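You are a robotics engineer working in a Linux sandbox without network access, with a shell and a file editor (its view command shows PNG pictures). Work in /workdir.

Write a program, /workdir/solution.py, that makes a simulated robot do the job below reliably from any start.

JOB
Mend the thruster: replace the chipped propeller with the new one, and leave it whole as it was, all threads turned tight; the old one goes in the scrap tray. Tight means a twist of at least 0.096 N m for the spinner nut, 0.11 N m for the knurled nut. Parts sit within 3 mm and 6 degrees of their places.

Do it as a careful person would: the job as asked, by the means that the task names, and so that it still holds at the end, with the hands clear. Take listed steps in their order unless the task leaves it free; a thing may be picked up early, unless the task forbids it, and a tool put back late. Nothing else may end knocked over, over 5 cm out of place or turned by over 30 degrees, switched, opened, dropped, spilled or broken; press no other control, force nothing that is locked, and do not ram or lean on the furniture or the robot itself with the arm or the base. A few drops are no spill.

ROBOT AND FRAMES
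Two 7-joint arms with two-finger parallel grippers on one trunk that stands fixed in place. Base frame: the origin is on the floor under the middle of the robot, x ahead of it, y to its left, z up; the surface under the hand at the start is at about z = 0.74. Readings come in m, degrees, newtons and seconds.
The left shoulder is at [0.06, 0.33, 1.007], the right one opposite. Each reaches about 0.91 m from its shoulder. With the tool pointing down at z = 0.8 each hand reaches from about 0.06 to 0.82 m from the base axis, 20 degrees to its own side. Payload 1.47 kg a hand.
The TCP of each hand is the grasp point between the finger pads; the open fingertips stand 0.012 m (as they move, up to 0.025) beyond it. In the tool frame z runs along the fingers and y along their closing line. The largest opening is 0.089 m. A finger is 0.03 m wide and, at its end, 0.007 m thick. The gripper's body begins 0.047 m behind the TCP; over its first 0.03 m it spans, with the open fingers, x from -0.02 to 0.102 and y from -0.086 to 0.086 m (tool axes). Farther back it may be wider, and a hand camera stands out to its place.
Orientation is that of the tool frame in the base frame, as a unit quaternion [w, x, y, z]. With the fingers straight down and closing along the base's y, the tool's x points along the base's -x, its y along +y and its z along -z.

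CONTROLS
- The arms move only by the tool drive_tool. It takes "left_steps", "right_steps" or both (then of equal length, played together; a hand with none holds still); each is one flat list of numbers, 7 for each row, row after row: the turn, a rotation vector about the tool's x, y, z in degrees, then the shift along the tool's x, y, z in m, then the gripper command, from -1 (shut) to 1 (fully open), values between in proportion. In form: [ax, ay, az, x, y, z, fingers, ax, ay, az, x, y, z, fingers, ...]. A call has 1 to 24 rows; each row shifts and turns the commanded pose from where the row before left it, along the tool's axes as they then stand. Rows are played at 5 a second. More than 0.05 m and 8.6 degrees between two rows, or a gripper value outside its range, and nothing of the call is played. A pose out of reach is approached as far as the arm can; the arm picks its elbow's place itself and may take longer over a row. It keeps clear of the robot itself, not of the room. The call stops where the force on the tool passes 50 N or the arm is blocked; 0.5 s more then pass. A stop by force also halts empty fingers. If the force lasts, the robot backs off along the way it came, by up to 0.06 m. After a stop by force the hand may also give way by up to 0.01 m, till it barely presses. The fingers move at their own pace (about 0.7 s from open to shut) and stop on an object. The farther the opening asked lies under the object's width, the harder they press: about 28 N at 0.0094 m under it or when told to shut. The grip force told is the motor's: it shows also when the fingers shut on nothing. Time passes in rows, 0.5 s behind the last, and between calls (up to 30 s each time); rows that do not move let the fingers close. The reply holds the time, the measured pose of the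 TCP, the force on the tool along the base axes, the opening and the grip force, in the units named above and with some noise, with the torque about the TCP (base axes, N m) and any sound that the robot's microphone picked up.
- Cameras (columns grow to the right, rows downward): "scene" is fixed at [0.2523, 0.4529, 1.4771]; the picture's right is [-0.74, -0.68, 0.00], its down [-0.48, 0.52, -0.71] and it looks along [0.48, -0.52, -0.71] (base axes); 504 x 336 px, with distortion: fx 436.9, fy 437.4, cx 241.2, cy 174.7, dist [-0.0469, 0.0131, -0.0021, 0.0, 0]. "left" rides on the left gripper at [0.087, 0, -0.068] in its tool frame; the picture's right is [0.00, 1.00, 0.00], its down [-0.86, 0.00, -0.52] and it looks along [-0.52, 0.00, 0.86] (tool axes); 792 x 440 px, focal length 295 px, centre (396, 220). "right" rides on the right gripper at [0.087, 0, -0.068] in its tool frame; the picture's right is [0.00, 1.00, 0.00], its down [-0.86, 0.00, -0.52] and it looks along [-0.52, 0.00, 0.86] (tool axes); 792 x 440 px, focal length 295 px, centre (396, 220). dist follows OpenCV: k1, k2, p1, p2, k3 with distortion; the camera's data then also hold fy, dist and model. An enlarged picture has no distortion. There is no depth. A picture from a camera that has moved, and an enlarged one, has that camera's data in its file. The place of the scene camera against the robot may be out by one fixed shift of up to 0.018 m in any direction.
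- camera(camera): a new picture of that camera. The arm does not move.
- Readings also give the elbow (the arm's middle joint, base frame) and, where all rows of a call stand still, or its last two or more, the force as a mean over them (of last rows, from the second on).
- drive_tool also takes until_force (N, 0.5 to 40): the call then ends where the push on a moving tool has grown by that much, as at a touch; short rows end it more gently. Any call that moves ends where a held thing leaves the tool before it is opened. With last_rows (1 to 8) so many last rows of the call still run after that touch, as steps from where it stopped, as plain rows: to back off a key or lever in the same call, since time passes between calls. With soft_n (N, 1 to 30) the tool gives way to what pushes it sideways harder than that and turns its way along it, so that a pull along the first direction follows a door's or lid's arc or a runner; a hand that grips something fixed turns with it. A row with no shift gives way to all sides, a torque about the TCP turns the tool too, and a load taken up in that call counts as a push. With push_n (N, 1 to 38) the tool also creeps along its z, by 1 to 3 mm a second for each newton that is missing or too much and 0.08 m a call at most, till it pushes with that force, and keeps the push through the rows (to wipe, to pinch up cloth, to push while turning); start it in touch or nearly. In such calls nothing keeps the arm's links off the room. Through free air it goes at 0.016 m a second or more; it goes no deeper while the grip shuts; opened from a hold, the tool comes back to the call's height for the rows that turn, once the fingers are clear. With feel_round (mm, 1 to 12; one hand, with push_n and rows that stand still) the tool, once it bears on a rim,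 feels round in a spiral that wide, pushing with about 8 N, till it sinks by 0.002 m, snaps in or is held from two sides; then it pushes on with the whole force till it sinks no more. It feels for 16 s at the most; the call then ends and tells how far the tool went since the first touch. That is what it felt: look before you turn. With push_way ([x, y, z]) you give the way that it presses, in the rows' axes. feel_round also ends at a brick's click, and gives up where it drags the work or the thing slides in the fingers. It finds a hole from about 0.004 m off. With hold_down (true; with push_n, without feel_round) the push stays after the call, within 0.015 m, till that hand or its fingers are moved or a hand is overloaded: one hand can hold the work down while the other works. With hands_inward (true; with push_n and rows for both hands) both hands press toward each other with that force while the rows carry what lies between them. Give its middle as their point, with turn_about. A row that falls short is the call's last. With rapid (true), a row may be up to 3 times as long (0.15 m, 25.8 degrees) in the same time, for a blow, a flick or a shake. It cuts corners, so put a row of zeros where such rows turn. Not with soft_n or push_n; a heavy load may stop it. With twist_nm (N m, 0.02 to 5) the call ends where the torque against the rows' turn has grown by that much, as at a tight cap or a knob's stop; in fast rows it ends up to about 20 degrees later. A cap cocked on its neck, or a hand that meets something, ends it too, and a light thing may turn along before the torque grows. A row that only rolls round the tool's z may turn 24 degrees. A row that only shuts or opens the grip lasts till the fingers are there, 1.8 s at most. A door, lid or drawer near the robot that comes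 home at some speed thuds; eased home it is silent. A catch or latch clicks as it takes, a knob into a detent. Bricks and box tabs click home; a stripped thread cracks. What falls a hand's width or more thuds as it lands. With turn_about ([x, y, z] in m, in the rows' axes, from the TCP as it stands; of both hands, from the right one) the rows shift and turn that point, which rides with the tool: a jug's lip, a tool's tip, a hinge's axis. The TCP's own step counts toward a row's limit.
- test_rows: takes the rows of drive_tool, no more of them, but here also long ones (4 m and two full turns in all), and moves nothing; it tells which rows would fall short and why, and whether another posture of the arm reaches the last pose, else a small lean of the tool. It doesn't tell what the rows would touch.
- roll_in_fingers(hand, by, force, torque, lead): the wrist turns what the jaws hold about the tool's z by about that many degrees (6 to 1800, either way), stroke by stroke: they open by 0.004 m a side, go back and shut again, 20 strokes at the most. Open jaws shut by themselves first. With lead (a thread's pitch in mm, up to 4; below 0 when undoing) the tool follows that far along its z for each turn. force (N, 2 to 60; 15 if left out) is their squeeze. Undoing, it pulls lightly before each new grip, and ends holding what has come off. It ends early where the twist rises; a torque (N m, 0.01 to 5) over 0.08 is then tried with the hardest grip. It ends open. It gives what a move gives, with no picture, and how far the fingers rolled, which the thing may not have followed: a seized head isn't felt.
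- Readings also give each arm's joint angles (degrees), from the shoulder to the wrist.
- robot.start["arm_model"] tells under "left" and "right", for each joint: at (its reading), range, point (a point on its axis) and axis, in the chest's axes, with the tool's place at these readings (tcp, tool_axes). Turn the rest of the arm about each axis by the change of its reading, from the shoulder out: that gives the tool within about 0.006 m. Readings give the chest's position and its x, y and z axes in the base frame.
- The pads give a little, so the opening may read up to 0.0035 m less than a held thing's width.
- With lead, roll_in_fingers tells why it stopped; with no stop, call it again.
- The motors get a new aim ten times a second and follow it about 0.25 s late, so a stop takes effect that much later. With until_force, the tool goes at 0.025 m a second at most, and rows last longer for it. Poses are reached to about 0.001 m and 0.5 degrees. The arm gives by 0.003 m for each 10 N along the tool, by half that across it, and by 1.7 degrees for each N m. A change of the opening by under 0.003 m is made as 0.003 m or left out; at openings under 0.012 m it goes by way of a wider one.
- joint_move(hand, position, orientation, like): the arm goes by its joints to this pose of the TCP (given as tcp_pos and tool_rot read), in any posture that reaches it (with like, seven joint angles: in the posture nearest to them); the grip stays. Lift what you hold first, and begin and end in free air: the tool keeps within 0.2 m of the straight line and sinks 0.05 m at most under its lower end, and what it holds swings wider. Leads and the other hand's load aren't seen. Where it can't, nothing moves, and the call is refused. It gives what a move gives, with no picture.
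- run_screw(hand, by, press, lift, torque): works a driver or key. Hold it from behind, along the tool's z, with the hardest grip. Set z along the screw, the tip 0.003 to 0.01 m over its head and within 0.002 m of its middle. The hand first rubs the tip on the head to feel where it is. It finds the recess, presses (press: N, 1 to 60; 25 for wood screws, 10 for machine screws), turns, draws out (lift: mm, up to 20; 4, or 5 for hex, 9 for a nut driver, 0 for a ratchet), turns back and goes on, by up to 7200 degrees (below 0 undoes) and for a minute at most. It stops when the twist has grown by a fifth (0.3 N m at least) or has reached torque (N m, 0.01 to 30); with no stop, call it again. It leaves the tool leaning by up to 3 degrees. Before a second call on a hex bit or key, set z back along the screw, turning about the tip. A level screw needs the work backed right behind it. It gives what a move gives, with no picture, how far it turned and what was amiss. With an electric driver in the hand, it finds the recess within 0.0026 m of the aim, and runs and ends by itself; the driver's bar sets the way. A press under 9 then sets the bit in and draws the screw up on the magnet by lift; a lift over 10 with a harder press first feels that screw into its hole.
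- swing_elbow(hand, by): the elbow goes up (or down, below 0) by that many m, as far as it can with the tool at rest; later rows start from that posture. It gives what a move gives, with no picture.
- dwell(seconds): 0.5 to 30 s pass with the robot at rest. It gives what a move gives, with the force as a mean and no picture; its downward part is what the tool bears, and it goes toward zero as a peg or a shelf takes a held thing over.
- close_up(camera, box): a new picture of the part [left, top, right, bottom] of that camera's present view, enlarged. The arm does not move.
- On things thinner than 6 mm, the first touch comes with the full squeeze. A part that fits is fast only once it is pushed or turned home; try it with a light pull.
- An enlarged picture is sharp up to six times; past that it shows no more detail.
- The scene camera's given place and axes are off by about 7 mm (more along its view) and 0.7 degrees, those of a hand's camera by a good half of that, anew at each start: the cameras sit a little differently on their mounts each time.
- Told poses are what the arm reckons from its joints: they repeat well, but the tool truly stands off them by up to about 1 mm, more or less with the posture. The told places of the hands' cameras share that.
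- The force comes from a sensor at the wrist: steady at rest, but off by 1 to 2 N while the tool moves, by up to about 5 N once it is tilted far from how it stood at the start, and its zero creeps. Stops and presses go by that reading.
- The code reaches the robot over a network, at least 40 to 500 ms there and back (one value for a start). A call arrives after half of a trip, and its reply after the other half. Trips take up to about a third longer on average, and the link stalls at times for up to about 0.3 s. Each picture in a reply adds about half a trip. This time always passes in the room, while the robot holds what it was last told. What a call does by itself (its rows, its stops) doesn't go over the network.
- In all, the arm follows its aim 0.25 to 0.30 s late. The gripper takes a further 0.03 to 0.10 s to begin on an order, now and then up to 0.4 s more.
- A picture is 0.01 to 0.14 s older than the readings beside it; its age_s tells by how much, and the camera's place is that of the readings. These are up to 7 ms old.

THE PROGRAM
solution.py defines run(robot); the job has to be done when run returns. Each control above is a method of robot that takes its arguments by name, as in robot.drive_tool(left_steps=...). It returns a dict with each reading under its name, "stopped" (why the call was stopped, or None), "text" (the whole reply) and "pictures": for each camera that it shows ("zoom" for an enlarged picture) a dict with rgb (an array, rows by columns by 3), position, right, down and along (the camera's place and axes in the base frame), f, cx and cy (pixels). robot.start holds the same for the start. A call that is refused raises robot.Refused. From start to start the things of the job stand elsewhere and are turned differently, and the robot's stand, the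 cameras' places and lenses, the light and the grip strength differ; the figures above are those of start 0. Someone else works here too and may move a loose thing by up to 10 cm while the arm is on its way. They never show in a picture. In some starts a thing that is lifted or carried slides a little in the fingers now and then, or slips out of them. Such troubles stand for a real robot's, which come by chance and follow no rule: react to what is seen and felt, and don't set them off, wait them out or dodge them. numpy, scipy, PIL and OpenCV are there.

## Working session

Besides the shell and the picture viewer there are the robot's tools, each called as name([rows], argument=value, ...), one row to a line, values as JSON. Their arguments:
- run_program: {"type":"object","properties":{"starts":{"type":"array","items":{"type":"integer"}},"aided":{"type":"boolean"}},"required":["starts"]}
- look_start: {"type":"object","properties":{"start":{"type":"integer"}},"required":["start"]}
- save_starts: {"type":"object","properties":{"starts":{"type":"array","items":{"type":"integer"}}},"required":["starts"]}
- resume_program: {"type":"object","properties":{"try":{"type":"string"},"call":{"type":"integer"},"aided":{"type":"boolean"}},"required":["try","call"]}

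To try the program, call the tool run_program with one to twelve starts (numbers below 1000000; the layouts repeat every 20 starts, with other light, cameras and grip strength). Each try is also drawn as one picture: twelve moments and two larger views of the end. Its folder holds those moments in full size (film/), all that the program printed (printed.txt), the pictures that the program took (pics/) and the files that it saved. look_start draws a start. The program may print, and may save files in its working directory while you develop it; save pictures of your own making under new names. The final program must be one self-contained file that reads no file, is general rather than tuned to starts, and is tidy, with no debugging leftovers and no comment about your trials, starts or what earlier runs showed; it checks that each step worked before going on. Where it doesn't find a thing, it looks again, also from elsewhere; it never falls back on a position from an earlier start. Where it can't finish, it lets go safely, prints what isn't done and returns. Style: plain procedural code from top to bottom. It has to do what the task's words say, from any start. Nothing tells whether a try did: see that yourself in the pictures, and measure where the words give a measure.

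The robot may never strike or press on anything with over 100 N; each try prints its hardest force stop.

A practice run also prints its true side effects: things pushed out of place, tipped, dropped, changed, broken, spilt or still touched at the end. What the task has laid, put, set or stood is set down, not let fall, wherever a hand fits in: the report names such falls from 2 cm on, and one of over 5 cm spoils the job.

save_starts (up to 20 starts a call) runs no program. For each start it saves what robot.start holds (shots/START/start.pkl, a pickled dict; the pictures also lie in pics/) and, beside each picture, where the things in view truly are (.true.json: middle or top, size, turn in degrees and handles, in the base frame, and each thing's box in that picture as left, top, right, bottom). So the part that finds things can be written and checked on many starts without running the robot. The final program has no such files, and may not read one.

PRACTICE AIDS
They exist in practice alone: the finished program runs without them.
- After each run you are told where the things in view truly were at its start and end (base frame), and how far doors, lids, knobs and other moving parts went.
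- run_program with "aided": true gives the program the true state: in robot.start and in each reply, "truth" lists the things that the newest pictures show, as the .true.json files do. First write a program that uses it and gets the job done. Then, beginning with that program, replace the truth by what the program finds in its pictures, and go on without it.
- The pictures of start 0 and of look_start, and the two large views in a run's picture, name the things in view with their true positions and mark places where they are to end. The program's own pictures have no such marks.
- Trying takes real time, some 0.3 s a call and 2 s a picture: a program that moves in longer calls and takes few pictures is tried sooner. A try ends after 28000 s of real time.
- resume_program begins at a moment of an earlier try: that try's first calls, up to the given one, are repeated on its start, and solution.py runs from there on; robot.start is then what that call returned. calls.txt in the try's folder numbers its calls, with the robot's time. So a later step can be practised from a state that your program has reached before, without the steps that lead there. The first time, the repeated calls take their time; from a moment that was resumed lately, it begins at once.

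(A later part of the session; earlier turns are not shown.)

```bash
cd /workdir && cat src/f_table.py src/g_finding.py
```

```text
# ---------------------------------------------------------------- the table and the tray

def map_grid(height=0.0):
    return level_grid(S.centre, MAP_HALF, MAP_STEP, height)


def map_cell(points):
    """Row and column on the map."""
    return (np.asarray(points)[..., :2] - S.centre + MAP_HALF) / MAP_STEP


def bare_table(view):
    """Where a picture shows nothing but the table's own plain surface."""
    grid = map_grid()
    shade = np.log(sample(view, grid) + 10)
    smooth = cv2.GaussianBlur(shade, (0, 0), 0.7)
    even = np.linalg.norm(np.gradient(smooth, axis=(0, 1)), axis=0).max(-1) < 0.045
    patches, count = ndimage.label(even & in_sight(view, grid, 0.004))
    close = np.bincount(patches[apart(grid, S.centre) < 0.2], minlength=count + 1)[1:]
    bare = np.zeros(patches.shape, bool)
    if count:
        own = np.median(shade[patches == close.argmax() + 1], axis=0)
        for patch in np.flatnonzero(np.bincount(patches.ravel())[1:] * MAP_STEP ** 2 > 0.004) + 1:
            unlike = np.median(shade[patches == patch], axis=0) - own
            if abs(unlike.mean()) < 0.17 and np.ptp(unlike) < 0.1:
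                bare |= patches == patch
    return bare


def tray_in(views):
    """The middle and yaw of a red patch of the tray's size near the thruster, or None."""
    grid = map_grid(TRAY_RIM - 0.004)
    red, seen = np.zeros((2, *grid.shape[:2]), np.float32)
    for view in views:
        sight = in_sight(view, grid)
        red, seen = red + (colour_masks(sample(view, grid))["red"] & sight), seen + sight
    red = np.where(seen > 0, red / np.maximum(seen, 1), 0.4)
    patch, found = level_grid([0, 0], 0.09, MAP_STEP, 0), []
    for yaw in range(0, 180, 3):
        core, edge, outer = (inside_box(patch, [0, 0], yaw, TRAY, margin) for margin in (-0.015, 0.002, 0.016))
        inside, around = edge - 0.7 * core, outer & ~edge
        score = cv2.filter2D(red, -1, inside / inside.sum() - around / around.sum())
        score -= apart(grid, S.centre) > 0.33
        found.append((score.max(), grid.reshape(-1, 3)[score.argmax(), :2], yaw))
    score, xy, yaw = max(found, key=lambda item: item[0])
    return (xy, yaw) if score > 0.5 else None


def survey(hand, xy=None):
    """Note where the tray stands, and where the table is free but for the parts of the job."""
    views = look_round(hand, S.centre if xy is None else xy, 0.33)
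    free = np.any([bare_table(view) for view in views], axis=0)
    for part in S.parts:
        if part.seen:
            free |= S.free & (apart(map_grid(), part.pose[0]) < part.shape.reach + 0.025)
    S.free = ndimage.binary_closing(free, iterations=1)
    S.tray = tray_in(views)


def inside_box(points, xy, yaw, size, margin=0.0):
    return (np.abs((np.asarray(points)[..., :2] - xy) @ turn("z", yaw)[:2, :2]) < np.array(size) / 2 + margin).all(-1)


def relief(without=None):
    """A map of how high things stand. From the table's front edge on, what is not known
    is taken to rise steeply from its rim."""
    grid = map_grid()
    taken = ~S.free
    taken[:S.free.any(axis=1).argmax()] = False
    for part in S.parts:
        if part.pose is not None:
            taken &= apart(grid, part.pose[0]) > part.shape.reach + 0.02
    heights = taken * np.minimum(0.005 + 1.5 * MAP_STEP * ndimage.distance_transform_edt(taken), HIGH)
    heights[inside_box(grid, S.centre, S.heading, PLATE, 0.015)] = 0
    if S.tray:
        heights[inside_box(grid, *S.tray, TRAY, 0.015)] = 0
        heights[inside_box(grid, *S.tray, TRAY, 0.002)] = TRAY_RIM
        heights[inside_box(grid, *S.tray, TRAY, -0.009)] = TRAY_FLOOR
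    heights[inside_box(grid, S.centre, S.heading, PLATE)] = PLATE_TOP
    heights[inside_box(grid, S.centre, S.heading, (0.01, 2 * STUD_SPACING)) | (apart(grid, S.centre) < 0.021)] = MOTOR_TOP
    heights[apart(grid, S.centre) < 0.004] = SHAFT_TOP
    for stud in stud_places(S.centre, S.heading):
        heights[apart(grid, stud) < 0.007] = STUD_TOP
    for part in S.parts:
        if part is not without and part.seen:
            middle, points = part.pose[0], part.pose[0] + body_points(part, part.pose[1])
            under = np.zeros(heights.shape, np.uint8)
            for row, column in map_cell(points).round().astype(int).tolist():
                cv2.line(under, (column, row), tuple(map_cell(middle).round().astype(int).tolist()[::-1]), 1, 2)
            heights = np.maximum(heights, under * (points[:, 2].max() - S.table))
    return heights


def gap_maps(without):
    """For each layer over the table, a map of the level distance to things (below 0 within them)."""
    heights, layers = relief(without), []
    if without and without.seen:
        middle, axes = without.pose
        own = apart(map_grid(), middle) < without.shape.radius
        heights[own] = np.minimum(heights[own], max(middle[2] - S.table - depth_of(without.shape, axes) - 0.002, 0))
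    for height in np.arange(0, 0.2, MAP_LAYER):
        free = (heights <= height).astype(np.uint8)
        layers.append(cv2.distanceTransform(free, cv2.DIST_L2, 5) - cv2.distanceTransform(1 - free, cv2.DIST_L2, 5)
                      + 0.5 - free)
    return np.clip(np.array(layers) * MAP_STEP, -0.05, 0.05)


def hand_points(width):
    """Points in the tool's frame that fill the fingers as they close to that width,
    their links, the body, the camera and the wrist."""
    tip, shut, wide = tip_length(width), width / 2 - 0.003, opening_for(width) / 2
    boxes = [(-0.015, 0.015, shut, wide + 0.008, tip - 0.01, tip),
             (-0.015, 0.015, shut, wide + 0.016, -0.015, tip - 0.01),
             (-0.02, 0.02, 0, min(wide + 0.045, 0.086), -0.047, -0.015), (-0.022, 0.022, 0, 0.08, -0.08, -0.047),
             (0.02, 0.102, 0, 0.05, -0.08, -0.047), (-0.05, 0.06, 0, 0.07, -0.2, -0.09)]
    points = []
    for box in boxes:
        step = 0.006 if box[5] > 0 else 0.008 if box[5] > -0.05 else 0.02
        points.extend(shift_grid(*(np.linspace(a, b, int((b - a) / step) + 2) for a, b in zip(box[::2], box[1::2]))))
    return np.concatenate([points, np.array(points) * [1, -1, 1]])


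def crowding(gaps, grip):
    """0 where the open hand has room, 1 where it touches something, more where it is in it."""
    points = hand_points(round(grip.width, 3)) @ tool_axes(grip.yaw, grip.lean).T + grip.place
    layer = np.ceil((points[:, 2] - S.table) / MAP_LAYER)
    gap = ndimage.map_coordinates(gaps, [layer, *map_cell(points).T], order=1, mode="nearest").min()
    return np.exp(-max(gap, 0) / 0.003) + 100 * max(-gap, 0)


def new_grip(place, yaw, lean, width, cost=0.0, rough=False, then=None):
    """A pose of the hand round something that wide; the cost counts against it.
    A rough grip may turn the part; then: the lean at which the part is to be put down again."""
    return SimpleNamespace(place=place, yaw=yaw, lean=lean, width=width, cost=cost, rough=rough, then=then)


def roomiest(hand, part, grips):
    """The grip that has most room, is easy for the arm and is unlike those tried before."""
    gaps, costs = gap_maps(part), []
    for grip in grips:
        alike = sum(np.exp(-(nearest_turn(grip.yaw - old.yaw, 0, 180) / 30) ** 2 - ((grip.lean - old.lean) / 30) ** 2
                           - (np.linalg.norm(grip.place - old.place) / 0.012) ** 2)
                    for old in (part.tried if part else []))
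        costs.append(grip.cost + crowding(gaps, grip) + strain(hand, grip) + 0.5 * alike)
    return grips[np.argmin(costs)]


def safe_height(xy):
    """From where on the empty hand can roll over a place."""
    heights, off = relief(), apart(map_grid(), xy)
    return max(CLEAR, heights[off < 0.06].max(initial=0) + 0.035, heights[off < 0.115].max(initial=0) - 0.035)


def room_round(without):
    """A map of the distance to the nearest thing or edge."""
    grid = map_grid()
    room = ndimage.distance_transform_edt(S.free & ~inside_box(grid, S.centre, S.heading, PLATE, 0.025)) * MAP_STEP
    for part in S.parts:
        if part is not without and part.pose is not None:
            room = np.minimum(room, apart(grid, part.pose[0]) - part.shape.reach)
    return room


def free_spots(hands, radius, without=None):
    """Places near the thruster where a thing of this radius has room round it, each with a cost."""
    grid, room = map_grid(), room_round(without)
    score = (np.minimum(room - radius, 0.04) - 0.06 * apart(grid, S.centre) - (room < radius + 0.005)
             - 0.3 * np.maximum(np.abs(grid[..., 0] - S.centre[0] + 0.05) - 0.05, 0))
    for hand in hands:
        score -= np.maximum(np.abs(apart(grid, SHOULDER[hand]) - 0.47) - 0.17, 0)
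    if score.max() < -0.5:
        raise Unfinished("there is no room on the table")
    return [(grid[cell][:2], 20 * (score.max() - score[cell]))
            for cell in peaks(score, 0.03 / MAP_STEP, 16, score.max() - 0.03)]


def touch_table(hand):
    """Find the table's height with the fingertips."""
    spot, _ = free_spots([hand], 0.03)[0]
    grips = [new_grip(at(spot, 0.025), yaw, 0, 0.018) for yaw in wrist_yaws(hand, spot)]
    go_over(hand, spot, CLEAR, roomiest(hand, None, grips).yaw, 0.03)
    move(hand, at(spot, 0.06), speed=0.025, until_force=3)
    if not move(hand, at(spot, -0.01), speed=0.012, until_force=3):
        raise Unfinished("the table was not felt")
    settle(hand)
    S.table = tool_pose(hand)[0][2] - tip_length(0.03)
    rise(hand, CLEAR)


def find_thruster():
    """Find the thruster, the table's height and how both cameras sit."""
    for hand, spot in (("right", [0.44, -0.03]), ("left", [0.42, 0.15]), ("right", [0.42, -0.2]), ("left", [0.55, 0.05])):
        go_over(hand, spot, 0.34, easy_yaw(hand, spot), FULL_OPENING)
        for S.centre, S.heading in thruster_candidates(take_picture(hand))[:2]:
            hands = sorted(SIDE, key=lambda name: -apart(S.centre, SHOULDER[name]))
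            if not reaches(hands[0], S.centre):
                continue
            survey(hands[0])
            touch_table(hands[0])
            if all(calibrate(name, S.centre, S.heading) or calibrate(name, S.centre, S.heading) for name in hands):
                S.centre, S.heading = S.shaft[hands[1]], S.yaw[hands[1]]
                survey(hands[1])
                return
    raise Unfinished("the thruster was not found")


def find_tray(hand):
    for shift in ([0, 0], [-0.08, -0.14], [-0.08, 0.14]):
        survey(hand, S.centre + shift)
        if S.tray:
            return
    raise Unfinished("the scrap tray was not found")


# ---------------------------------------------------------------- finding loose parts

def seat_of(part, hand):
    """Where a part belongs on the thruster, as this arm reckons it."""
    xy = S.shaft[hand] if part.stud is None else S.studs[hand][part.stud]
    yaw = S.yaw[hand] + (45 if part.shape.period == 90 else 0)
    return at(xy, part.seat + part.shape.height / 2), turn("z", yaw)


def lookalikes(part):
    return [other for other in S.parts if other is not part and abs(other.shape.reach - part.shape.reach) < 0.005]


def is_another(part, pose):
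    return any(other.seen and np.linalg.norm(other.pose[0] - pose[0]) < 0.012 for other in lookalikes(part))


def colour_share(part, pose, view):
    """How much of a part's picture has its colour."""
    points = outline(part.shape, pose, view)[0]
    area = np.zeros(view.rgb.shape[:2], np.uint8)
    if len(points) > 2:
        cv2.fillConvexPoly(area, cv2.convexHull(project(view, points).astype(np.int32)), 1)
    return (colour_masks(view.rgb)[part.colour] * area).sum() / (area.sum() + 1)


def likely_places(part, views, xy):
    """Where, within about 0.1 m of a place, the pictures seem to show a part."""
    fields = [edge_field(part, view, at(xy, 0), 0.0025) for view in views]
    run = np.arange(-0.02, 0.02, 0.002)
    shifts, found = shift_grid(run, run, [0, PLATE_TOP]), []
    for tile in level_grid(xy, 0.08, 0.04, 0).reshape(-1, 3):
        grid = level_grid(tile, 0.03, 0.002, 0.012)
        busy = [np.abs(field[tuple(np.clip(project(view, grid)[..., ::-1], -1, np.array(field.shape) - 1).astype(int).T)])
                for view, field in zip(views, fields)]
        if np.median(np.mean(np.array(busy) > 0.2, axis=(1, 2))) > 0.02:
            found.append(best_matches(part.shape, resting_poses(part, tile), shifts, views, fields)[0])
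    places = []
    for score, pose in sorted(found, key=lambda item: -item[0]):
        if score > 0.13 and not is_another(part, pose) and all(apart(pose[0], place) > 0.02 for place in places):
            places.append(pose[0])
    return places


def refine(part, pose, views):
    """Fit a pose to three pictures; returns how well it then explains them, and the pose."""
    pose, _ = fit_pose(part.shape, pose, views, np.eye(3), [0.003, 0.003, 0.002, 6, 6, 10])
    shares = [fit_pose(part.shape, pose, [view], view.axes, [5e-4, 5e-4, 1e-4, 0.1, 0.1, 0.1])[1]
              * min(1, colour_share(part, pose, view) / 0.3) for view in views]
    return np.average(sorted(shares), weights=[1, 3, 3]), pose


def examine(part, views, xy, floors):
    """How well a part near a place explains the pictures, and the pose in which it does so best."""
    fields = [edge_field(part, view, at(xy, floors[1]), 0.0015) for view in views]
    run = np.arange(-0.018, 0.0181, 0.0015)
    poses = [(middle + [0, 0, floors[0]], axes) for middle, axes in resting_poses(part, xy, propped=True)]
    matches = best_matches(part.shape, poses, shift_grid(run, run, np.array(floors) - floors[0]), views, fields)
    starts, tilts = [], []
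    for score, pose in matches:
        tilt = round(tilt_of(pose[1]))
        if tilts.count(tilt) < 2 and score > max(0.1, 0.6 * matches[0][0]):
            starts.append(pose)
            tilts.append(tilt)
    if starts and not part.shape.period:
        spots = [xy, *(middle for middle, _ in starts[:4])]
        starts += [(at(spot, floors[0] + part.shape.height / 2), np.eye(3)) for spot in spots]
    return max((refine(part, pose, views) for pose in starts), key=lambda fit: fit[0], default=(0, None))


def inspect(part, hand, xy, floors=(0, TRAY_FLOOR, PLATE_TOP)):
    """Look closely for a part at a place, from three sides; note its pose if it is there."""
    height = floors[1] + part.shape.height / 2
    views = look_round(hand, xy, max(safe_height(within_reach(hand, xy)), height + 0.07), height, part.shape.reach + 0.028)
    share, pose = examine(part, views, xy, floors)
    expected = share and part.pose is not None and np.linalg.norm(pose[0] - part.pose[0]) < 0.003
    if share < (0.35 if expected else 0.45) or is_another(part, pose):
        return False
    rivals = {other.colour: other for other in lookalikes(part) if other.colour != part.colour}
    if any(examine(rival, views, pose[0], floors)[0] > share for rival in rivals.values()):
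        return False
    part.pose, part.seen = pose, True
    return True


def find(part, goal):
    """Look for a part where it was last, then farther and farther round."""
    part.seen = False
    last = S.centre if part.pose is None else part.pose[0][:2]
    if part.pose is not None:
        hand = hand_for(last, goal)
        seat = seat_of(part, hand)[0]
        if apart(last, seat) < 0.02 and inspect(part, hand, seat[:2], part.seat + np.array([0, 0.003, 0.006])):
            return
        if inspect(part, hand, last):
            return
    around = shift_grid([-0.15, 0, 0.15], [-0.3, -0.15, 0, 0.15, 0.3], [0])[:, :2] + S.centre
    refuted = []
    for station in [last, *sorted(around[apart(around, last) > 0.03], key=lambda xy: apart(xy, last))]:
        views = look_round(hand_for(station, station), station, 0.25, 0.01, 0.115)
        for place in likely_places(part, views, station)[:3]:
            if sum(apart(place, other) < 0.012 for other in refuted) < 2:
                if inspect(part, hand_for(place, goal), place[:2]):
                    return
                refuted.append(place)
    raise Unfinished(f"the {part.name} was not found")


def look_in_hand():
    """See how the held part sits between the fingers."""
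    held = S.held
    shape = held.part.shape
    view = take_picture(held.hand, pose_in_hand(held)[0], shape.reach + 0.012)
    middle, axes = pose_in_hand(held)
    tool_place, tool = view.tool
    run = np.arange(-0.012, 0.0121, 0.001)
    poses = [(middle, tool @ turn("y", pitch) @ held.axes) for pitch in (0, -8, 8, -16, 16, -28, 28)]
    matches = best_matches(shape, poses, shift_grid(run, [0], run) @ tool.T, [view],
                           [edge_field(held.part, view, middle, 0.001)])
    fits = [fit_pose(shape, pose, [view], tool, [0.003, 0.0005, 0.003, 0.3, 3, 5])
            for pose in [(middle, axes)] + [pose for _, pose in matches[:3]]]
    (middle, axes), share = max(fits, key=lambda fit: fit[1] - 10 * np.linalg.norm(fit[0][0] - middle))
    if share > 0.4:
        held.middle, held.axes = (middle - tool_place) @ tool, tool.T @ axes
    return share > 0.4
```

```bash
cd /workdir && cat src/h_handling.py src/i_threads.py; cat dev/tail_common.py dev/tail_none.py dev/tail_drop.py; cat build.sh dev/rep.sh
```

```text
# ---------------------------------------------------------------- picking up and setting down

def is_upright(part):
    return tilt_of(part.pose[1]) < 20


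def with_offsets(grips):
    """The grips, and for tight places the same with the fingers to one side or higher up."""
    return [new_grip(grip.place + turn("z", grip.yaw) @ [aside, 0, up], grip.yaw, grip.lean, grip.width,
                     grip.cost + 5 * abs(aside) + 10 * up, grip.rough, grip.then)
            for grip in grips for aside in (0, -0.007, 0.007) for up in (0, 0.005)]


def upright_grips(part, hand):
    """The ways to take a standing part from above; the nozzle's ears must stay clear of the fingers."""
    middle, axes = part.pose
    yaws, costs = wrist_yaws(hand, middle), 0 * wrist_yaws(hand, middle)
    if part.shape.period == 180:
        offsets = np.array([-40, -20, 0, 20, 40] * 2)
        yaws = nearest_turn(yaw_of(axes) + np.repeat([-90, 90], 5) + offsets, middle_yaw(hand, middle))
        costs = 0.002 * np.abs(offsets)
    axis = axes[:, 2] if tilt_of(axes) > 5 else np.array([0, 0, 1.0])
    place = middle + axis * (part.grip - part.shape.height / 2)
    return [new_grip(place, yaw, np.degrees(np.arctan2(axis @ turn("z", yaw)[:, 0], axis[2])), part.width, cost)
            for yaw, cost in zip(yaws, costs)]


def low_grips(part, hand, yaws, lean, cost, **kind):
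    """Grips round the whole of a part, with the fingertips just off the ground."""
    middle, axes = part.pose
    points, grips = body_points(part, axes), []
    for yaw in yaws:
        ahead, across, up = (points @ turn("z", yaw)).T
        between = across[np.abs(ahead) < FINGER_HALF + 0.008]
        width = np.ptp(between)
        corner = tool_axes(yaw, lean) @ [-FINGER_HALF * min(lean / 45, 1), 0, tip_length(width)]
        place = middle - corner + turn("z", yaw)[:, 1] * (between.min() + width / 2)
        place[2] = middle[2] + up.min() + 0.0015 + corner_depth(width, lean)
        if opening_for(width) < FULL_OPENING:
            grips.append(new_grip(place, nearest_turn(yaw, middle_yaw(hand, middle)), lean, width, cost, **kind))
    return grips


def rough_grips(part, hand, cost):
    """Ways to get a part out of a tight place, from any side."""
    yaws = wrist_yaws(hand, part.pose[0])
    return [grip for lean in (0, -15, -27, 20, 40)
            for grip in low_grips(part, hand, yaws, lean, cost + 0.002 * abs(lean), rough=True)]


def yaws_across(part, step):
    """The yaws at which the fingers close across a fallen part's axis, from the side of its top on."""
    period, axes = part.shape.period, part.pose[1]
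    if tilt_of(axes) > 160:
        return yaw_of(axes) + {90: 45, 180: 90}.get(period, 0) + np.arange(0, 360, period or 15)
    return np.degrees(np.arctan2(axes[1, 2], axes[0, 2])) + np.arange(0, 360, step)


def turning_grips(part, hand):
    """Grips from which the hand can lean a fallen part up to 70 degrees nearer to upright."""
    share = min(tilt_of(part.pose[1]) / 70, 1)
    return [grip for lean, then, side, cost in ((40, -30, 0, 0), (-30, 40, 180, 0.03), (0, 50, 180, 0.1))
            for grip in low_grips(part, hand, yaws_across(part, 360) + side, lean * share, cost, then=then * share)]


def ways_to_take(part, hand, upright):
    """All grips for a part as it lies; if it is wanted upright, those that bring that about are best."""
    if is_upright(part):
        return upright_grips(part, hand) + rough_grips(part, hand, 0.25)
    cost = 0.3 * upright
    grips = low_grips(part, hand, yaws_across(part, 180), 0, cost) + rough_grips(part, hand, cost + 0.25)
    return grips + turning_grips(part, hand) if upright else grips


def note_held(part, hand, rough=False, then=None):
    place, axes = tool_pose(hand)
    S.held = SimpleNamespace(part=part, hand=hand, width=opening_of(hand), rough=rough, then=then,
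                             middle=(part.pose[0] - place) @ axes * [1, 0, 1], axes=axes.T @ part.pose[1])


def grasp(part, hand, grips):
    """Close the fingers on a part that has been seen; tells whether they hold it."""
    grip = roomiest(hand, part, with_offsets(grips))
    part.tried.append(grip)
    above = grip.place - tool_axes(grip.yaw, grip.lean)[:, 2] * 0.04
    go_over(hand, above, max(CLEAR, above[2] - S.table), grip.yaw, opening_for(grip.width))
    move(hand, lean=grip.lean)
    if not move(hand, above, grip.yaw, grip.lean, speed=0.025, until_force=4):
        settle(hand)
        move(hand, grip.place, grip.yaw, grip.lean, speed=0.02, until_force=4)
        if np.linalg.norm(tool_pose(hand)[0] - grip.place) < 0.004:
            set_fingers(hand, 0)
            if 0.7 * min(part.width, part.shape.height) < opening_of(hand) < grip.width + 0.004:
                note_held(part, hand, grip.rough, grip.then)
                return True
            set_fingers(hand, opening_for(grip.width))
        move(hand, above, grip.yaw, grip.lean, speed=0.025, until_force=15)
    rise(hand, CLEAR, speed=0.06)
    return False


def release():
    held, S.held = S.held, None
    held.part.pose, held.part.seen = pose_in_hand(held), True
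    set_fingers(held.hand, opening_for(held.width))
    note_drift(held.hand)


def passing_heights(way):
    """How high the held part has to be at these places."""
    heights, grid = relief(S.held.part), map_grid()
    return np.clip([heights[apart(grid, xy) < S.held.width / 2 + 0.055].max() + 0.015 for xy in way], LOW, OVER)


def lift():
    """Raise the held part clear of what is near; a part that is still fast is let go."""
    hand = S.held.hand
    start = S.aim[hand].place[2] - S.table
    end = start + passing_heights([pose_in_hand(S.held)[0]])[0] - height_of_held()
    if rise(hand, min(end, start + 0.04), speed=0.025, until_force=7):
        release()
        return False
    rise(hand, end - 0.002, speed=0.1)
    return True


def upright_lean(held):
    """The tool's lean at which the held part stands upright."""
    return np.degrees(np.arctan2(held.axes[0, 2], -held.axes[2, 2]))


def move_held(xy, height, yaw, lean, via=(), **how):
    """Bring the held part over a place, with its lowest point at that height."""
    held = S.held
    depth = depth_of(held.part.shape, tool_axes(yaw, lean) @ held.axes)
    return move(held.hand, at(xy, height + depth), yaw, lean, held.middle,
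                [at(spot, level + depth) for spot, level in via], **how)


def carry(xy, yaw, lean):
    """Take the held part over a place, no higher than it has to go.
    The wrist rolls where the part is low, and stays within a quarter turn of its middle on the way."""
    held, hand = S.held, S.held.hand
    here = pose_in_hand(held)[0][:2]
    way = np.linspace(here, xy[:2], 2 + int(apart(here, xy) / 0.01))
    levels = (passing_heights(way) - 2 * apart(way[:, None], way)).max(1)
    if abs(S.aim[hand].lean) > 2:
        move_held(here, levels[0], S.aim[hand].yaw, 0)
    wrists = S.aim[hand].yaw - middle_yaw(hand, here), yaw - middle_yaw(hand, xy)
    wrist = np.clip(wrists[int(levels[0] < levels[-1])], -90, 90)
    if abs(wrist - wrists[0]) > 30:
        move(hand, yaw=middle_yaw(hand, here) + wrist)
    via = list(zip(way, levels))
    if abs(wrist - wrists[1]) > 30:
        move_held(xy, levels[-1], middle_yaw(hand, xy) + wrist, 0, via, speed=0.15)
        move(hand, yaw=yaw)
    else:
        move_held(xy, levels[-1], yaw, 0, via, speed=0.15)
    move_held(xy, levels[-1], yaw, lean)


def height_of_held():
    middle, axes = pose_in_hand(S.held)
    return middle[2] - S.table - depth_of(S.held.part.shape, axes)


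def height_of_fingers():
    hand = S.held.hand
    return tool_pose(hand)[0][2] - S.table - corner_depth(S.held.width, S.aim[hand].lean)


def set_down(spots, floor=0.0):
    """Put the held part down on the best of some level places; tells whether it got down to there.
    A part that stood is put upright; one that lies is laid crosswise to the arm, ready for turning up."""
    held, hand, upright = S.held, S.held.hand, is_upright(S.held.part)
    lean = np.clip(upright_lean(held), *LEAN_RANGE) if upright else held.then or 0
    crosswise, grips = not upright and held.then is None, []
    for xy, cost in spots:
        for yaw in wrist_yaws(hand, xy):
            axes = tool_axes(yaw, lean)
            place = at(xy, floor + depth_of(held.part.shape, axes @ held.axes)) - axes @ held.middle
            place[2] = max(place[2], S.table + floor + 0.001 + corner_depth(held.width, lean))
            grips.append(new_grip(place, yaw, lean, held.width, cost + 1e-4 * abs(yaw - S.aim[hand].yaw)
                                  + 1e-3 * crosswise * abs(abs(yaw - middle_yaw(hand, xy)) - 90)))
    grip = roomiest(hand, held.part, grips)
    xy, yaw = grip.place + tool_axes(grip.yaw, lean) @ held.middle, grip.yaw
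    carry(xy, yaw, lean)
    if height_of_held() > LOW + 0.01:
        move_held(xy, LOW, yaw, lean, speed=0.1)
    touched = move_held(xy, floor + 0.015, yaw, lean, speed=0.025, until_force=4)
    if not touched:
        if upright and look_in_hand():
            lean = np.clip(upright_lean(held), *LEAN_RANGE)
        lowest = min(-0.008, height_of_held() - height_of_fingers() - 0.003)
        touched = move_held(xy, floor + lowest, yaw, lean, speed=0.01, until_force=3)
    if not touched or min(height_of_held(), height_of_fingers() + 0.003) > floor + 0.007:
        S.free &= apart(map_grid(), xy) > 0.02
        move_held(xy, max(LOW, height_of_held() + 0.02), yaw, lean, speed=0.06)
        return False
    release()
    back = S.aim[hand].place - S.aim[hand].axes[:, 2] * 0.03
    move(hand, at(back, CLEAR), lean=lean, via=[back], speed=0.08)
    return True


def park(goal):
    """Put the held part on a free place from which it can be taken to its goal."""
    held = S.held
    for _ in range(4):
        if set_down(free_spots({held.hand, hand_for(goal, goal)}, held.part.shape.reach, held.part)):
            return
    raise Unfinished(f"the {held.part.name} could not be set down")


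def seat_yaw(seat_axes, near):
    """The hand's yaw at which the held part is turned as it belongs."""
    held = S.held
    own_yaw = yaw_of(tool_axes(0, upright_lean(held)) @ held.axes)
    return nearest_turn(yaw_of(seat_axes) - own_yaw, near, held.part.shape.period) if held.part.shape.period else near


def put_on():
    """Slide the held part over its stud or the shaft; tells whether it went on."""
    held, hand, part = S.held, S.held.hand, S.held.part
    seat, seat_axes = seat_of(part, hand)
    top = SHAFT_TOP if part.stud is None else STUD_TOP
    yaw = seat_yaw(seat_axes, middle_yaw(hand, seat))
    carry(seat, yaw, 0)
    for nudge in ((0, 0), (0, 0), (1, 0), (-1, 0), (0, 1), (0, -1), (1.5, 1.5), (-1.5, -1.5), (1.5, -1.5), (-1.5, 1.5)):
        look_in_hand()
        lean, yaw = upright_lean(held), seat_yaw(seat_axes, yaw)
        if abs(lean) > 12 or abs(held.middle[0]) > 0.012:
            return False
        xy = seat[:2] + turn("z", yaw)[:2, :2] @ nudge * 0.0011
        move_held(xy, top + 0.004, yaw, lean, [(xy, max(height_of_held(), top + 0.004))], speed=0.06)
        settle(hand)
        move_held(xy, top + 0.003, yaw, lean)
        move_held(xy, part.seat - 0.003, yaw, lean, speed=0.012, until_force=6)
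        if height_of_held() < part.seat + (0.009 if part.pitch else 0.002):
            return True
        move(hand, S.aim[hand].place + [0, 0, top + 0.006 - height_of_held()], lean=lean, speed=0.03)
    return False


# ---------------------------------------------------------------- threads

def height_on_thread(nut):
    return nut.seat + nut.pitch * np.clip(THREAD_TURNS - nut.turned / 360, 0, THREAD_TURNS)


def regrip(nut, hand, yaw):
    """Open, roll round the nut and close on it again; tells whether it is there."""
    place = at(seat_of(nut, hand)[0], height_on_thread(nut) + nut.grip)
    set_fingers(hand, opening_for(nut.width))
    move(hand, place, yaw)
    note_drift(hand)
    move(hand, place, yaw)
    set_fingers(hand, 0)
    return abs(opening_of(hand) - nut.width) < 0.004


def unscrew(nut, hand):
    """Turn a nut off its thread and keep hold of it; the last stroke ends with the wrist in its middle."""
    seat, axes = seat_of(nut, hand)
    middle = middle_yaw(hand, seat)
    go_over(hand, seat, CLEAR, middle - WRIST_RANGE, opening_for(nut.width))
    settle(hand)
    move(hand, at(seat, height_on_thread(nut) + nut.grip), speed=0.025, until_force=4)
    while nut.turned:
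        if not regrip(nut, hand, middle - WRIST_RANGE):
            nut.turned = 0
            set_fingers(hand, opening_for(nut.width))
            return
        end = WRIST_RANGE if nut.turned > WRIST_RANGE else 0
        nut.turned = max(nut.turned - 2 * WRIST_RANGE, 1) if end else 0
        move(hand, at(seat, height_on_thread(nut) + nut.grip), middle + end)
    nut.pose = at(seat, height_on_thread(nut) + nut.shape.height / 2), axes
    note_held(nut, hand)


def tighten(nut, hand):
    """Turn a seated nut on, a little at a time; returns the greatest twist felt."""
    regrip(nut, hand, middle_yaw(hand, S.aim[hand].place) + 90)
    twists = []
    for _ in range(28):
        move(hand, yaw=S.aim[hand].yaw - 3)
        twists = sorted([*twists, S.reading[hand + "_moment"][2]])
        if len(twists) > 1 and twists[-2] >= TIGHT:
            break
    return twists[-2]


def screw_down():
    """Screw the held nut, which rests on its thread, down; tells whether it got tight.
    A nut that binds long before its seat is cross-threaded and is not forced."""
    hand, nut = S.held.hand, S.held.part
    seat = seat_of(nut, hand)[0]
    middle, first_yaw = middle_yaw(hand, seat), S.aim[hand].yaw
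    move_held(seat, height_of_held() - nut.pitch / 2, middle - WRIST_RANGE, S.aim[hand].lean, twist_nm=0.1)
    release()
    nut.turned, tight = first_yaw - S.aim[hand].yaw, False
    while nut.turned < (THREAD_TURNS + 3) * 360 and not tight and regrip(nut, hand, middle + WRIST_RANGE):
        nut.turned += 2 * WRIST_RANGE
        binds = move(hand, at(seat, height_on_thread(nut) + nut.grip), middle - WRIST_RANGE, twist_nm=0.08)
        nut.turned -= S.aim[hand].yaw - (middle - WRIST_RANGE)
        if binds and nut.turned < (THREAD_TURNS - 2) * 360:
            break
        if binds or nut.turned > (THREAD_TURNS + 1) * 360:
            tight = tighten(nut, hand) > 0.75 * TIGHT
            nut.turned += 30 if tight else 90
    set_fingers(hand, opening_for(nut.width))
    rise(hand, CLEAR, speed=0.1)
    return tight


# ================================================================ dev only
import pickle, time, sys, traceback
np.set_printoptions(suppress=True, precision=1, linewidth=250)
LOG = []
DEV = SimpleNamespace(truth=[], tag='', log=open('log.txt', 'w'), t=0, depth=0)
def dlog(*a): print(*a, file=DEV.log, flush=True)
class Proxy:
    def __init__(self, robot): self.r = robot; self.start = robot.start; self.Refused = robot.Refused; self.n = 0
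    def __getattr__(self, name):
        def f(**k):
            self.n += 1
            r = getattr(self.r, name)(**k)
            if name in ('camera', 'close_up'): DEV.truth = r.get('truth') or []
            elif name not in ('dwell', 'test_rows'):
                h = k.get('hand') or ('left' if 'left_steps' in k else 'right')
                w, x, y, z = r[h + '_tool_rot']; A = Rotation.from_quat([x, y, z, w]).as_matrix()
                extra = ' | '.join(l for l in r['text'].split('\n') if not l.startswith(('left_', 'right_', 'chest', 'time_s', 'right joints', 'left joints')))
                dlog('      #%d %6.1f %s %s n%d' % (self.n, r['time_s'], name[:5], h[0], len(k.get(h + '_steps', [])) // 7), np.round(np.array(r[h + '_tcp_pos']) * 1000, 1), 'y%.1f l%.1f r%.1f' % (np.degrees(np.arctan2(-A[0, 1], A[1, 1])), np.degrees(np.arctan2(A[2, 0], -A[2, 2])), np.degrees(A[2, 1])),
                     'F', r[h + '_ft_force'], 'Mz', r[h + '_moment'][2], 'w', r[h + '_gripper_width'], r[h + '_gripper_force'], 'q', np.round(r[h + '_joint angles']).astype(int), extra[:150].replace('stopped in row', 'STOP').replace('the force on the tool changed by as much as asked', 'touch'))
            if 'time_s' in r: DEV.t = r['time_s']
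            return r
        return f
_take = take_picture
def take_picture(hand, point=None, radius=0.03):
    v = _take(hand, point, radius)
    d = {k: x for k, x in vars(v).items()}
    fr = sys._getframe(1)
    if fr.f_code.co_name == 'look_round': fr = fr.f_back
    part = fr.f_locals.get('part') or (S.held.part if S.held else None)
    d.update(rgb=cv2.imencode('.png', v.rgb.astype(np.uint8))[1], truth=DEV.truth, hand=hand, tag=DEV.tag, caller=fr.f_code.co_name, t=DEV.t, point=point, table=S.table, mount=S.mount[hand], shaft=dict(S.shaft), n=len(LOG),
             part=part and [p is part for p in S.parts].index(True), floors=fr.f_locals.get('floors'), centre_xy=getattr(S, 'centre', None), heading=getattr(S, 'heading', None), held=S.held and (S.held.middle, S.held.axes))
    LOG.append(0)
    with open('views.pkl', 'ab') as f: pickle.dump(d, f)
    dlog('      pic', d['n'], d['caller'])
    return v
def truth_of(part, near):
    word = {'nozzle': 'nozzle'}.get(part.name, part.name)
    T = [t for t in DEV.truth if word in t['name'] and 'centre' in t and 'goal' not in t['name']]
    return min(T, key=lambda t: np.linalg.norm(np.array(t['centre']) - near), default=None)
def versus(part, pose):
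    t = truth_of(part, pose[0])
    s = 'at %s tilt %.1f yaw %.1f' % (pose[0] * 1000, tilt_of(pose[1]), yaw_of(pose[1]))
    return s + (' | err %s true tilt %s yaw %s' % ((pose[0] - t['centre']) * 1000, t['tilt'], t['yaw']) if t else ' | no truth')
def brief(x):
    if isinstance(x, SimpleNamespace): return getattr(x, 'name', 'ns')
    if isinstance(x, np.ndarray): return str(x * 1000) if x.ndim == 1 else 'M'
    if isinstance(x, (list, tuple)): return '[' + ','.join(brief(y) for y in x[:4]) + ']'
    if isinstance(x, float): return '%.4g' % x
    return str(x)
def traced(name):
    f = globals()[name]
    def g(*a, **k):
        pad = '  ' * DEV.depth; dlog('>%s%s(%s) t=%.0f' % (pad, name, ', '.join(map(brief, a)), DEV.t)); DEV.depth += 1; t0 = time.process_time()
        try: r = f(*a, **k)
        except Exception as e:
            dlog('<%s%s RAISED %r' % (pad, name, e)); raise
        finally: DEV.depth -= 1
        more = ''
        if name == 'examine': more = ' share %.2f ' % r[0] + (versus(a[0], r[1]) + ' col %.2f' % np.median([colour_share(a[0], r[1], v) for v in a[1]]) if r[1] else '')
        if name == 'inspect' and not r: more = ' TRUE %s' % (truth_of(a[0], at(a[2], 0)),)
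        if name == 'screw_down': more = ' turned %s' % [round(p.turned) for p in S.parts]
        if name == 'look_in_hand': more = ' share %.2f mid %s lean %.1f ' % (DEV.best, S.held.middle * 1000, upright_lean(S.held)) + versus(S.held.part, pose_in_hand(S.held))
        if name == 'calibrate' and r: more = ' mount %s shaft %s yaw %.2f' % (S.mount[a[0]] * 1000, S.shaft[a[0]] * 1000, S.yaw[a[0]])
        if name == 'roomiest': more = ' %s wrist %.0f lean %.0f w %.1f cost %.2f crowd %.2f rough %s' % (r.place * 1000, r.yaw - middle_yaw(a[0], r.place), r.lean, r.width * 1000, r.cost, crowding(gap_maps(a[1]), r), r.rough)
        if name == 'touch_table': more = ' %.4f' % S.table
        if name == 'survey': more = ' tray %s' % brief(S.tray); cv2.imwrite('free%d.png' % len(LOG), S.free.astype(np.uint8) * 255)
        if name in ('set_down', 'put_on') and S.held: more = ' height %.1f' % (height_of_held() * 1000)
        dlog('<%s%s -> %s%s cpu %.1f' % (pad, name, '' if name == 'examine' else brief(r), more, time.process_time() - t0))
        return r
    g.__name__ = name; globals()[name] = g
def _spy(frame, event, arg):
    if event == 'call' and frame.f_code.co_name in ('look_in_hand',):
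        frame.f_trace_lines = False
        def done(fr, ev, arg):
            if ev == 'return': DEV.best = fr.f_locals.get('best', fr.f_locals.get('share'))
            return done
        return done
for _n in 'thruster_candidates calibrate survey touch_table likely_places examine inspect find look_in_hand grasp lift set_down park fetch put_on unscrew tighten screw_down take_off scrap is_seated fit let_go roomiest turn_up lay_out check_on'.split():
    if _n in globals(): traced(_n)
_run = run
def run(robot):
    sys.settrace(_spy)
    try: _run(Proxy(robot))
    except Exception: dlog(traceback.format_exc()); print(traceback.format_exc()[-600:])
    finally: sys.settrace(None)
PLAN = [(5, 3), (0, 3), (1, 0), (2, 2), (3, 3)]
def run(robot):
    sys.settrace(_spy)
    robot = Proxy(robot)
    rng = np.random.default_rng(int(abs(robot.start['right_tcp_pos'][0] * 1e4 + robot.start['left_tcp_pos'][1] * 1e5)))
    S.robot, S.reading, S.table, S.held, S.tray = robot, robot.start, TABLE_GUESS, None, None
    S.aim, S.shaft, S.studs, S.yaw = {}, {}, {}, {}
    S.fingers = {hand: finger_command(opening_of(hand)) for hand in SIDE}
    S.mount = {hand: np.zeros(6) for hand in SIDE}
    for hand in SIDE: adopt_reading(hand)
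    S.parts = list_parts()
    try:
        find_thruster()
        for part in S.parts[:5]:
            part.pose, part.seen = seat_of(part, hand_for(S.centre, S.centre)), True
        find(S.parts[5], S.centre)
        for k, count in PLAN:
            part = S.parts[k]; goal = seat_of(part, 'right')[0]
            try:
                for n in range(count + 1):
                    t0 = DEV.t
                    for _ in range(5):
                        try: fetch(part, goal); break
                        except Slipped: pass
                    if n: dlog('@@ recovered', part.name, 'in %.0f s' % (DEV.t - t0))
                    try:
                        if n == count: park(goal); break
                        hand = S.held.hand
                        spots = free_spots([hand], part.shape.reach, part); spot = spots[rng.integers(len(spots))][0]
                        way = spot - S.centre; way /= np.linalg.norm(way)
                        xy = S.centre + way * rng.uniform(0.05, 0.12)
                        carry(xy, middle_yaw(hand, xy) + rng.uniform(-50, 50), rng.uniform(-10, 35))
                        set_fingers(hand, 0.08)
                        held, S.held = S.held, None
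                        part.pose, part.seen = pose_in_hand(held), False
                        dlog('@@ dropped', part.name, part.pose[0] * 1000)
                    except Slipped: pass
            except (Unfinished, robot.Refused) as e:
                dlog('@@ FAILED', part.name, e); S.held = None
        let_go()
    except Exception: dlog(traceback.format_exc()); print(traceback.format_exc()[-600:])
    finally: sys.settrace(None)
#!/bin/sh
# build.sh [dev tail]: src/*.py -> solution.py
cd /workdir; cat src/*.py > solution.py
[ -n "$1" ] && cat dev/tail_common.py "$@" >> solution.py
python3 -m py_compile solution.py
#!/bin/sh
# rep.sh 'runs/015_*': short report for each run
for r in $1; do echo "== $r"; grep -E '^<' $r/log.txt | grep -E 'RAISED|tighten|screw_down|(grasp|lift|set_down|put_on|is_seated|calibrate) -> False|Traceback' | sed 's/ cpu .*//; s/np.float64//g; s/  */ /g; s/^< *//; s/screw_down -> /sd /; s/tighten -> /T/' | cut -c1-90 | tr '\n' ';'; echo; done
```

```bash
cd /workdir && for r in runs/015_* runs/016_* runs/017_*; do echo -n "$(basename $r) "; awk '/is_seated\(new prop/{f=1} f&&/<.*examine/{print; exit}' $r/log.txt | sed 's/  */ /g' | cut -c1-110; done; ls runs/016_* -d; ls runs/016_*52*
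```

```text
015_start41 < examine -> share 0.63 at [ 534.8 -119.8 810.6] tilt 0.7 yaw 43.2 | no truth col 0.69 cpu 3.2
015_start42 < examine -> share 0.60 at [485.1 -70.1 809. ] tilt 0.0 yaw 45.1 | no truth col 0.68 cpu 2.7
015_start43 < examine -> share 0.60 at [485. -19.6 809.7] tilt 0.5 yaw 45.9 | no truth col 0.69 cpu 2.4
015_start44 < examine -> share 0.62 at [485.1 80.9 808.5] tilt 0.6 yaw 45.8 | no truth col 0.70 cpu 2.8
016_start45 < examine -> share 0.64 at [535.2 29.7 809.4] tilt 0.4 yaw 44.8 | no truth col 0.69 cpu 3.5
016_start46 < examine -> share 0.59 at [484.1 80.5 810.3] tilt 0.0 yaw 45.4 | no truth col 0.70 cpu 2.8
016_start47 < examine -> share 0.63 at [535.7 30.2 809.8] tilt 0.5 yaw 45.1 | no truth col 0.70 cpu 2.5
016_start48 < examine -> share 0.63 at [535.1 29.4 810.1] tilt 0.9 yaw 45.0 | no truth col 0.70 cpu 3.0
016_start49 < examine -> share 0.61 at [485.5 -20.9 810.2] tilt 0.4 yaw 44.1 | no truth col 0.68 cpu 2.9
016_start50 < examine -> share 0.58 at [584.6 -19.8 810.2] tilt 0.1 yaw 44.9 | no truth col 0.68 cpu 2.9
016_start51 < examine -> share 0.61 at [485.2 80.9 810.3] tilt 0.6 yaw 45.6 | no truth col 0.68 cpu 2.5
016_start52 < examine -> share 0.62 at [535.3 30.8 810.9] tilt 0.6 yaw 51.6 | no truth col 0.70 cpu 2.8
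016_start53 < examine -> share 0.65 at [484.5 30. 810.7] tilt 0.6 yaw 43.5 | no truth col 0.69 cpu 2.9
016_start54 < examine -> share 0.62 at [534.2 -69.3 809.9] tilt 0.3 yaw 44.7 | no truth col 0.70 cpu 2.7
016_start55 < examine -> share 0.60 at [ 534.9 -120.2 809.7] tilt 0.5 yaw 42.8 | no truth col 0.70 cpu 3.2
016_start56 < examine -> share 0.59 at [535.1 -69.5 810. ] tilt 0.8 yaw 50.0 | no truth col 0.68 cpu 2.7
017_start57 < examine -> share 0.62 at [ 485. -120.6 810.4] tilt 0.8 yaw 44.9 | no truth col 0.69 cpu 2.5
017_start58 < examine -> share 0.61 at [485.2 -69.7 810. ] tilt 0.4 yaw 44.9 | no truth col 0.68 cpu 3.1
017_start59 < examine -> share 0.65 at [585.5 -19.4 810.3] tilt 0.5 yaw 44.0 | no truth col 0.69 cpu 3.3
017_start60 < examine -> share 0.64 at [535.4 29.7 810.1] tilt 0.5 yaw 45.2 | no truth col 0.68 cpu 3.1
017_start61 < examine -> share 0.64 at [ 535.3 -120.7 810.3] tilt 0.2 yaw 43.3 | no truth col 0.69 cpu 2.6
017_start62 < examine -> share 0.63 at [485.3 -69.7 810.7] tilt 0.7 yaw 44.5 | no truth col 0.69 cpu 3.2
017_start63 < examine -> share 0.65 at [485. -18.9 810.2] tilt 0.4 yaw 44.7 | no truth col 0.69 cpu 2.4
017_start64 < examine -> share 0.65 at [485.6 80.3 809.6] tilt 0.5 yaw 45.1 | no truth col 0.69 cpu 3.3
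017_start65 < examine -> share 0.63 at [535.3 30.3 810.7] tilt 0.6 yaw 44.8 | no truth col 0.69 cpu 3.2
017_start66 < examine -> share 0.61 at [484.7 79.4 810.3] tilt 0.3 yaw 44.2 | no truth col 0.69 cpu 3.2
017_start67 < examine -> share 0.62 at [534.6 30.2 809.7] tilt 0.4 yaw 44.9 | no truth col 0.69 cpu 3.2
017_start68 < examine -> share 0.64 at [534.7 30.7 810.3] tilt 0.8 yaw 43.8 | no truth col 0.70 cpu 3.3
runs/016_start45
runs/016_start46
runs/016_start47
runs/016_start48
runs/016_start49
runs/016_start50
runs/016_start51
runs/016_start52
runs/016_start53
runs/016_start54
runs/016_start55
runs/016_start56
calls.txt
film
film.png
free23.png
free36.png
free4.png
free40.png
free83.png
log.txt
pics
printed.txt
solution.py
views.pkl
```

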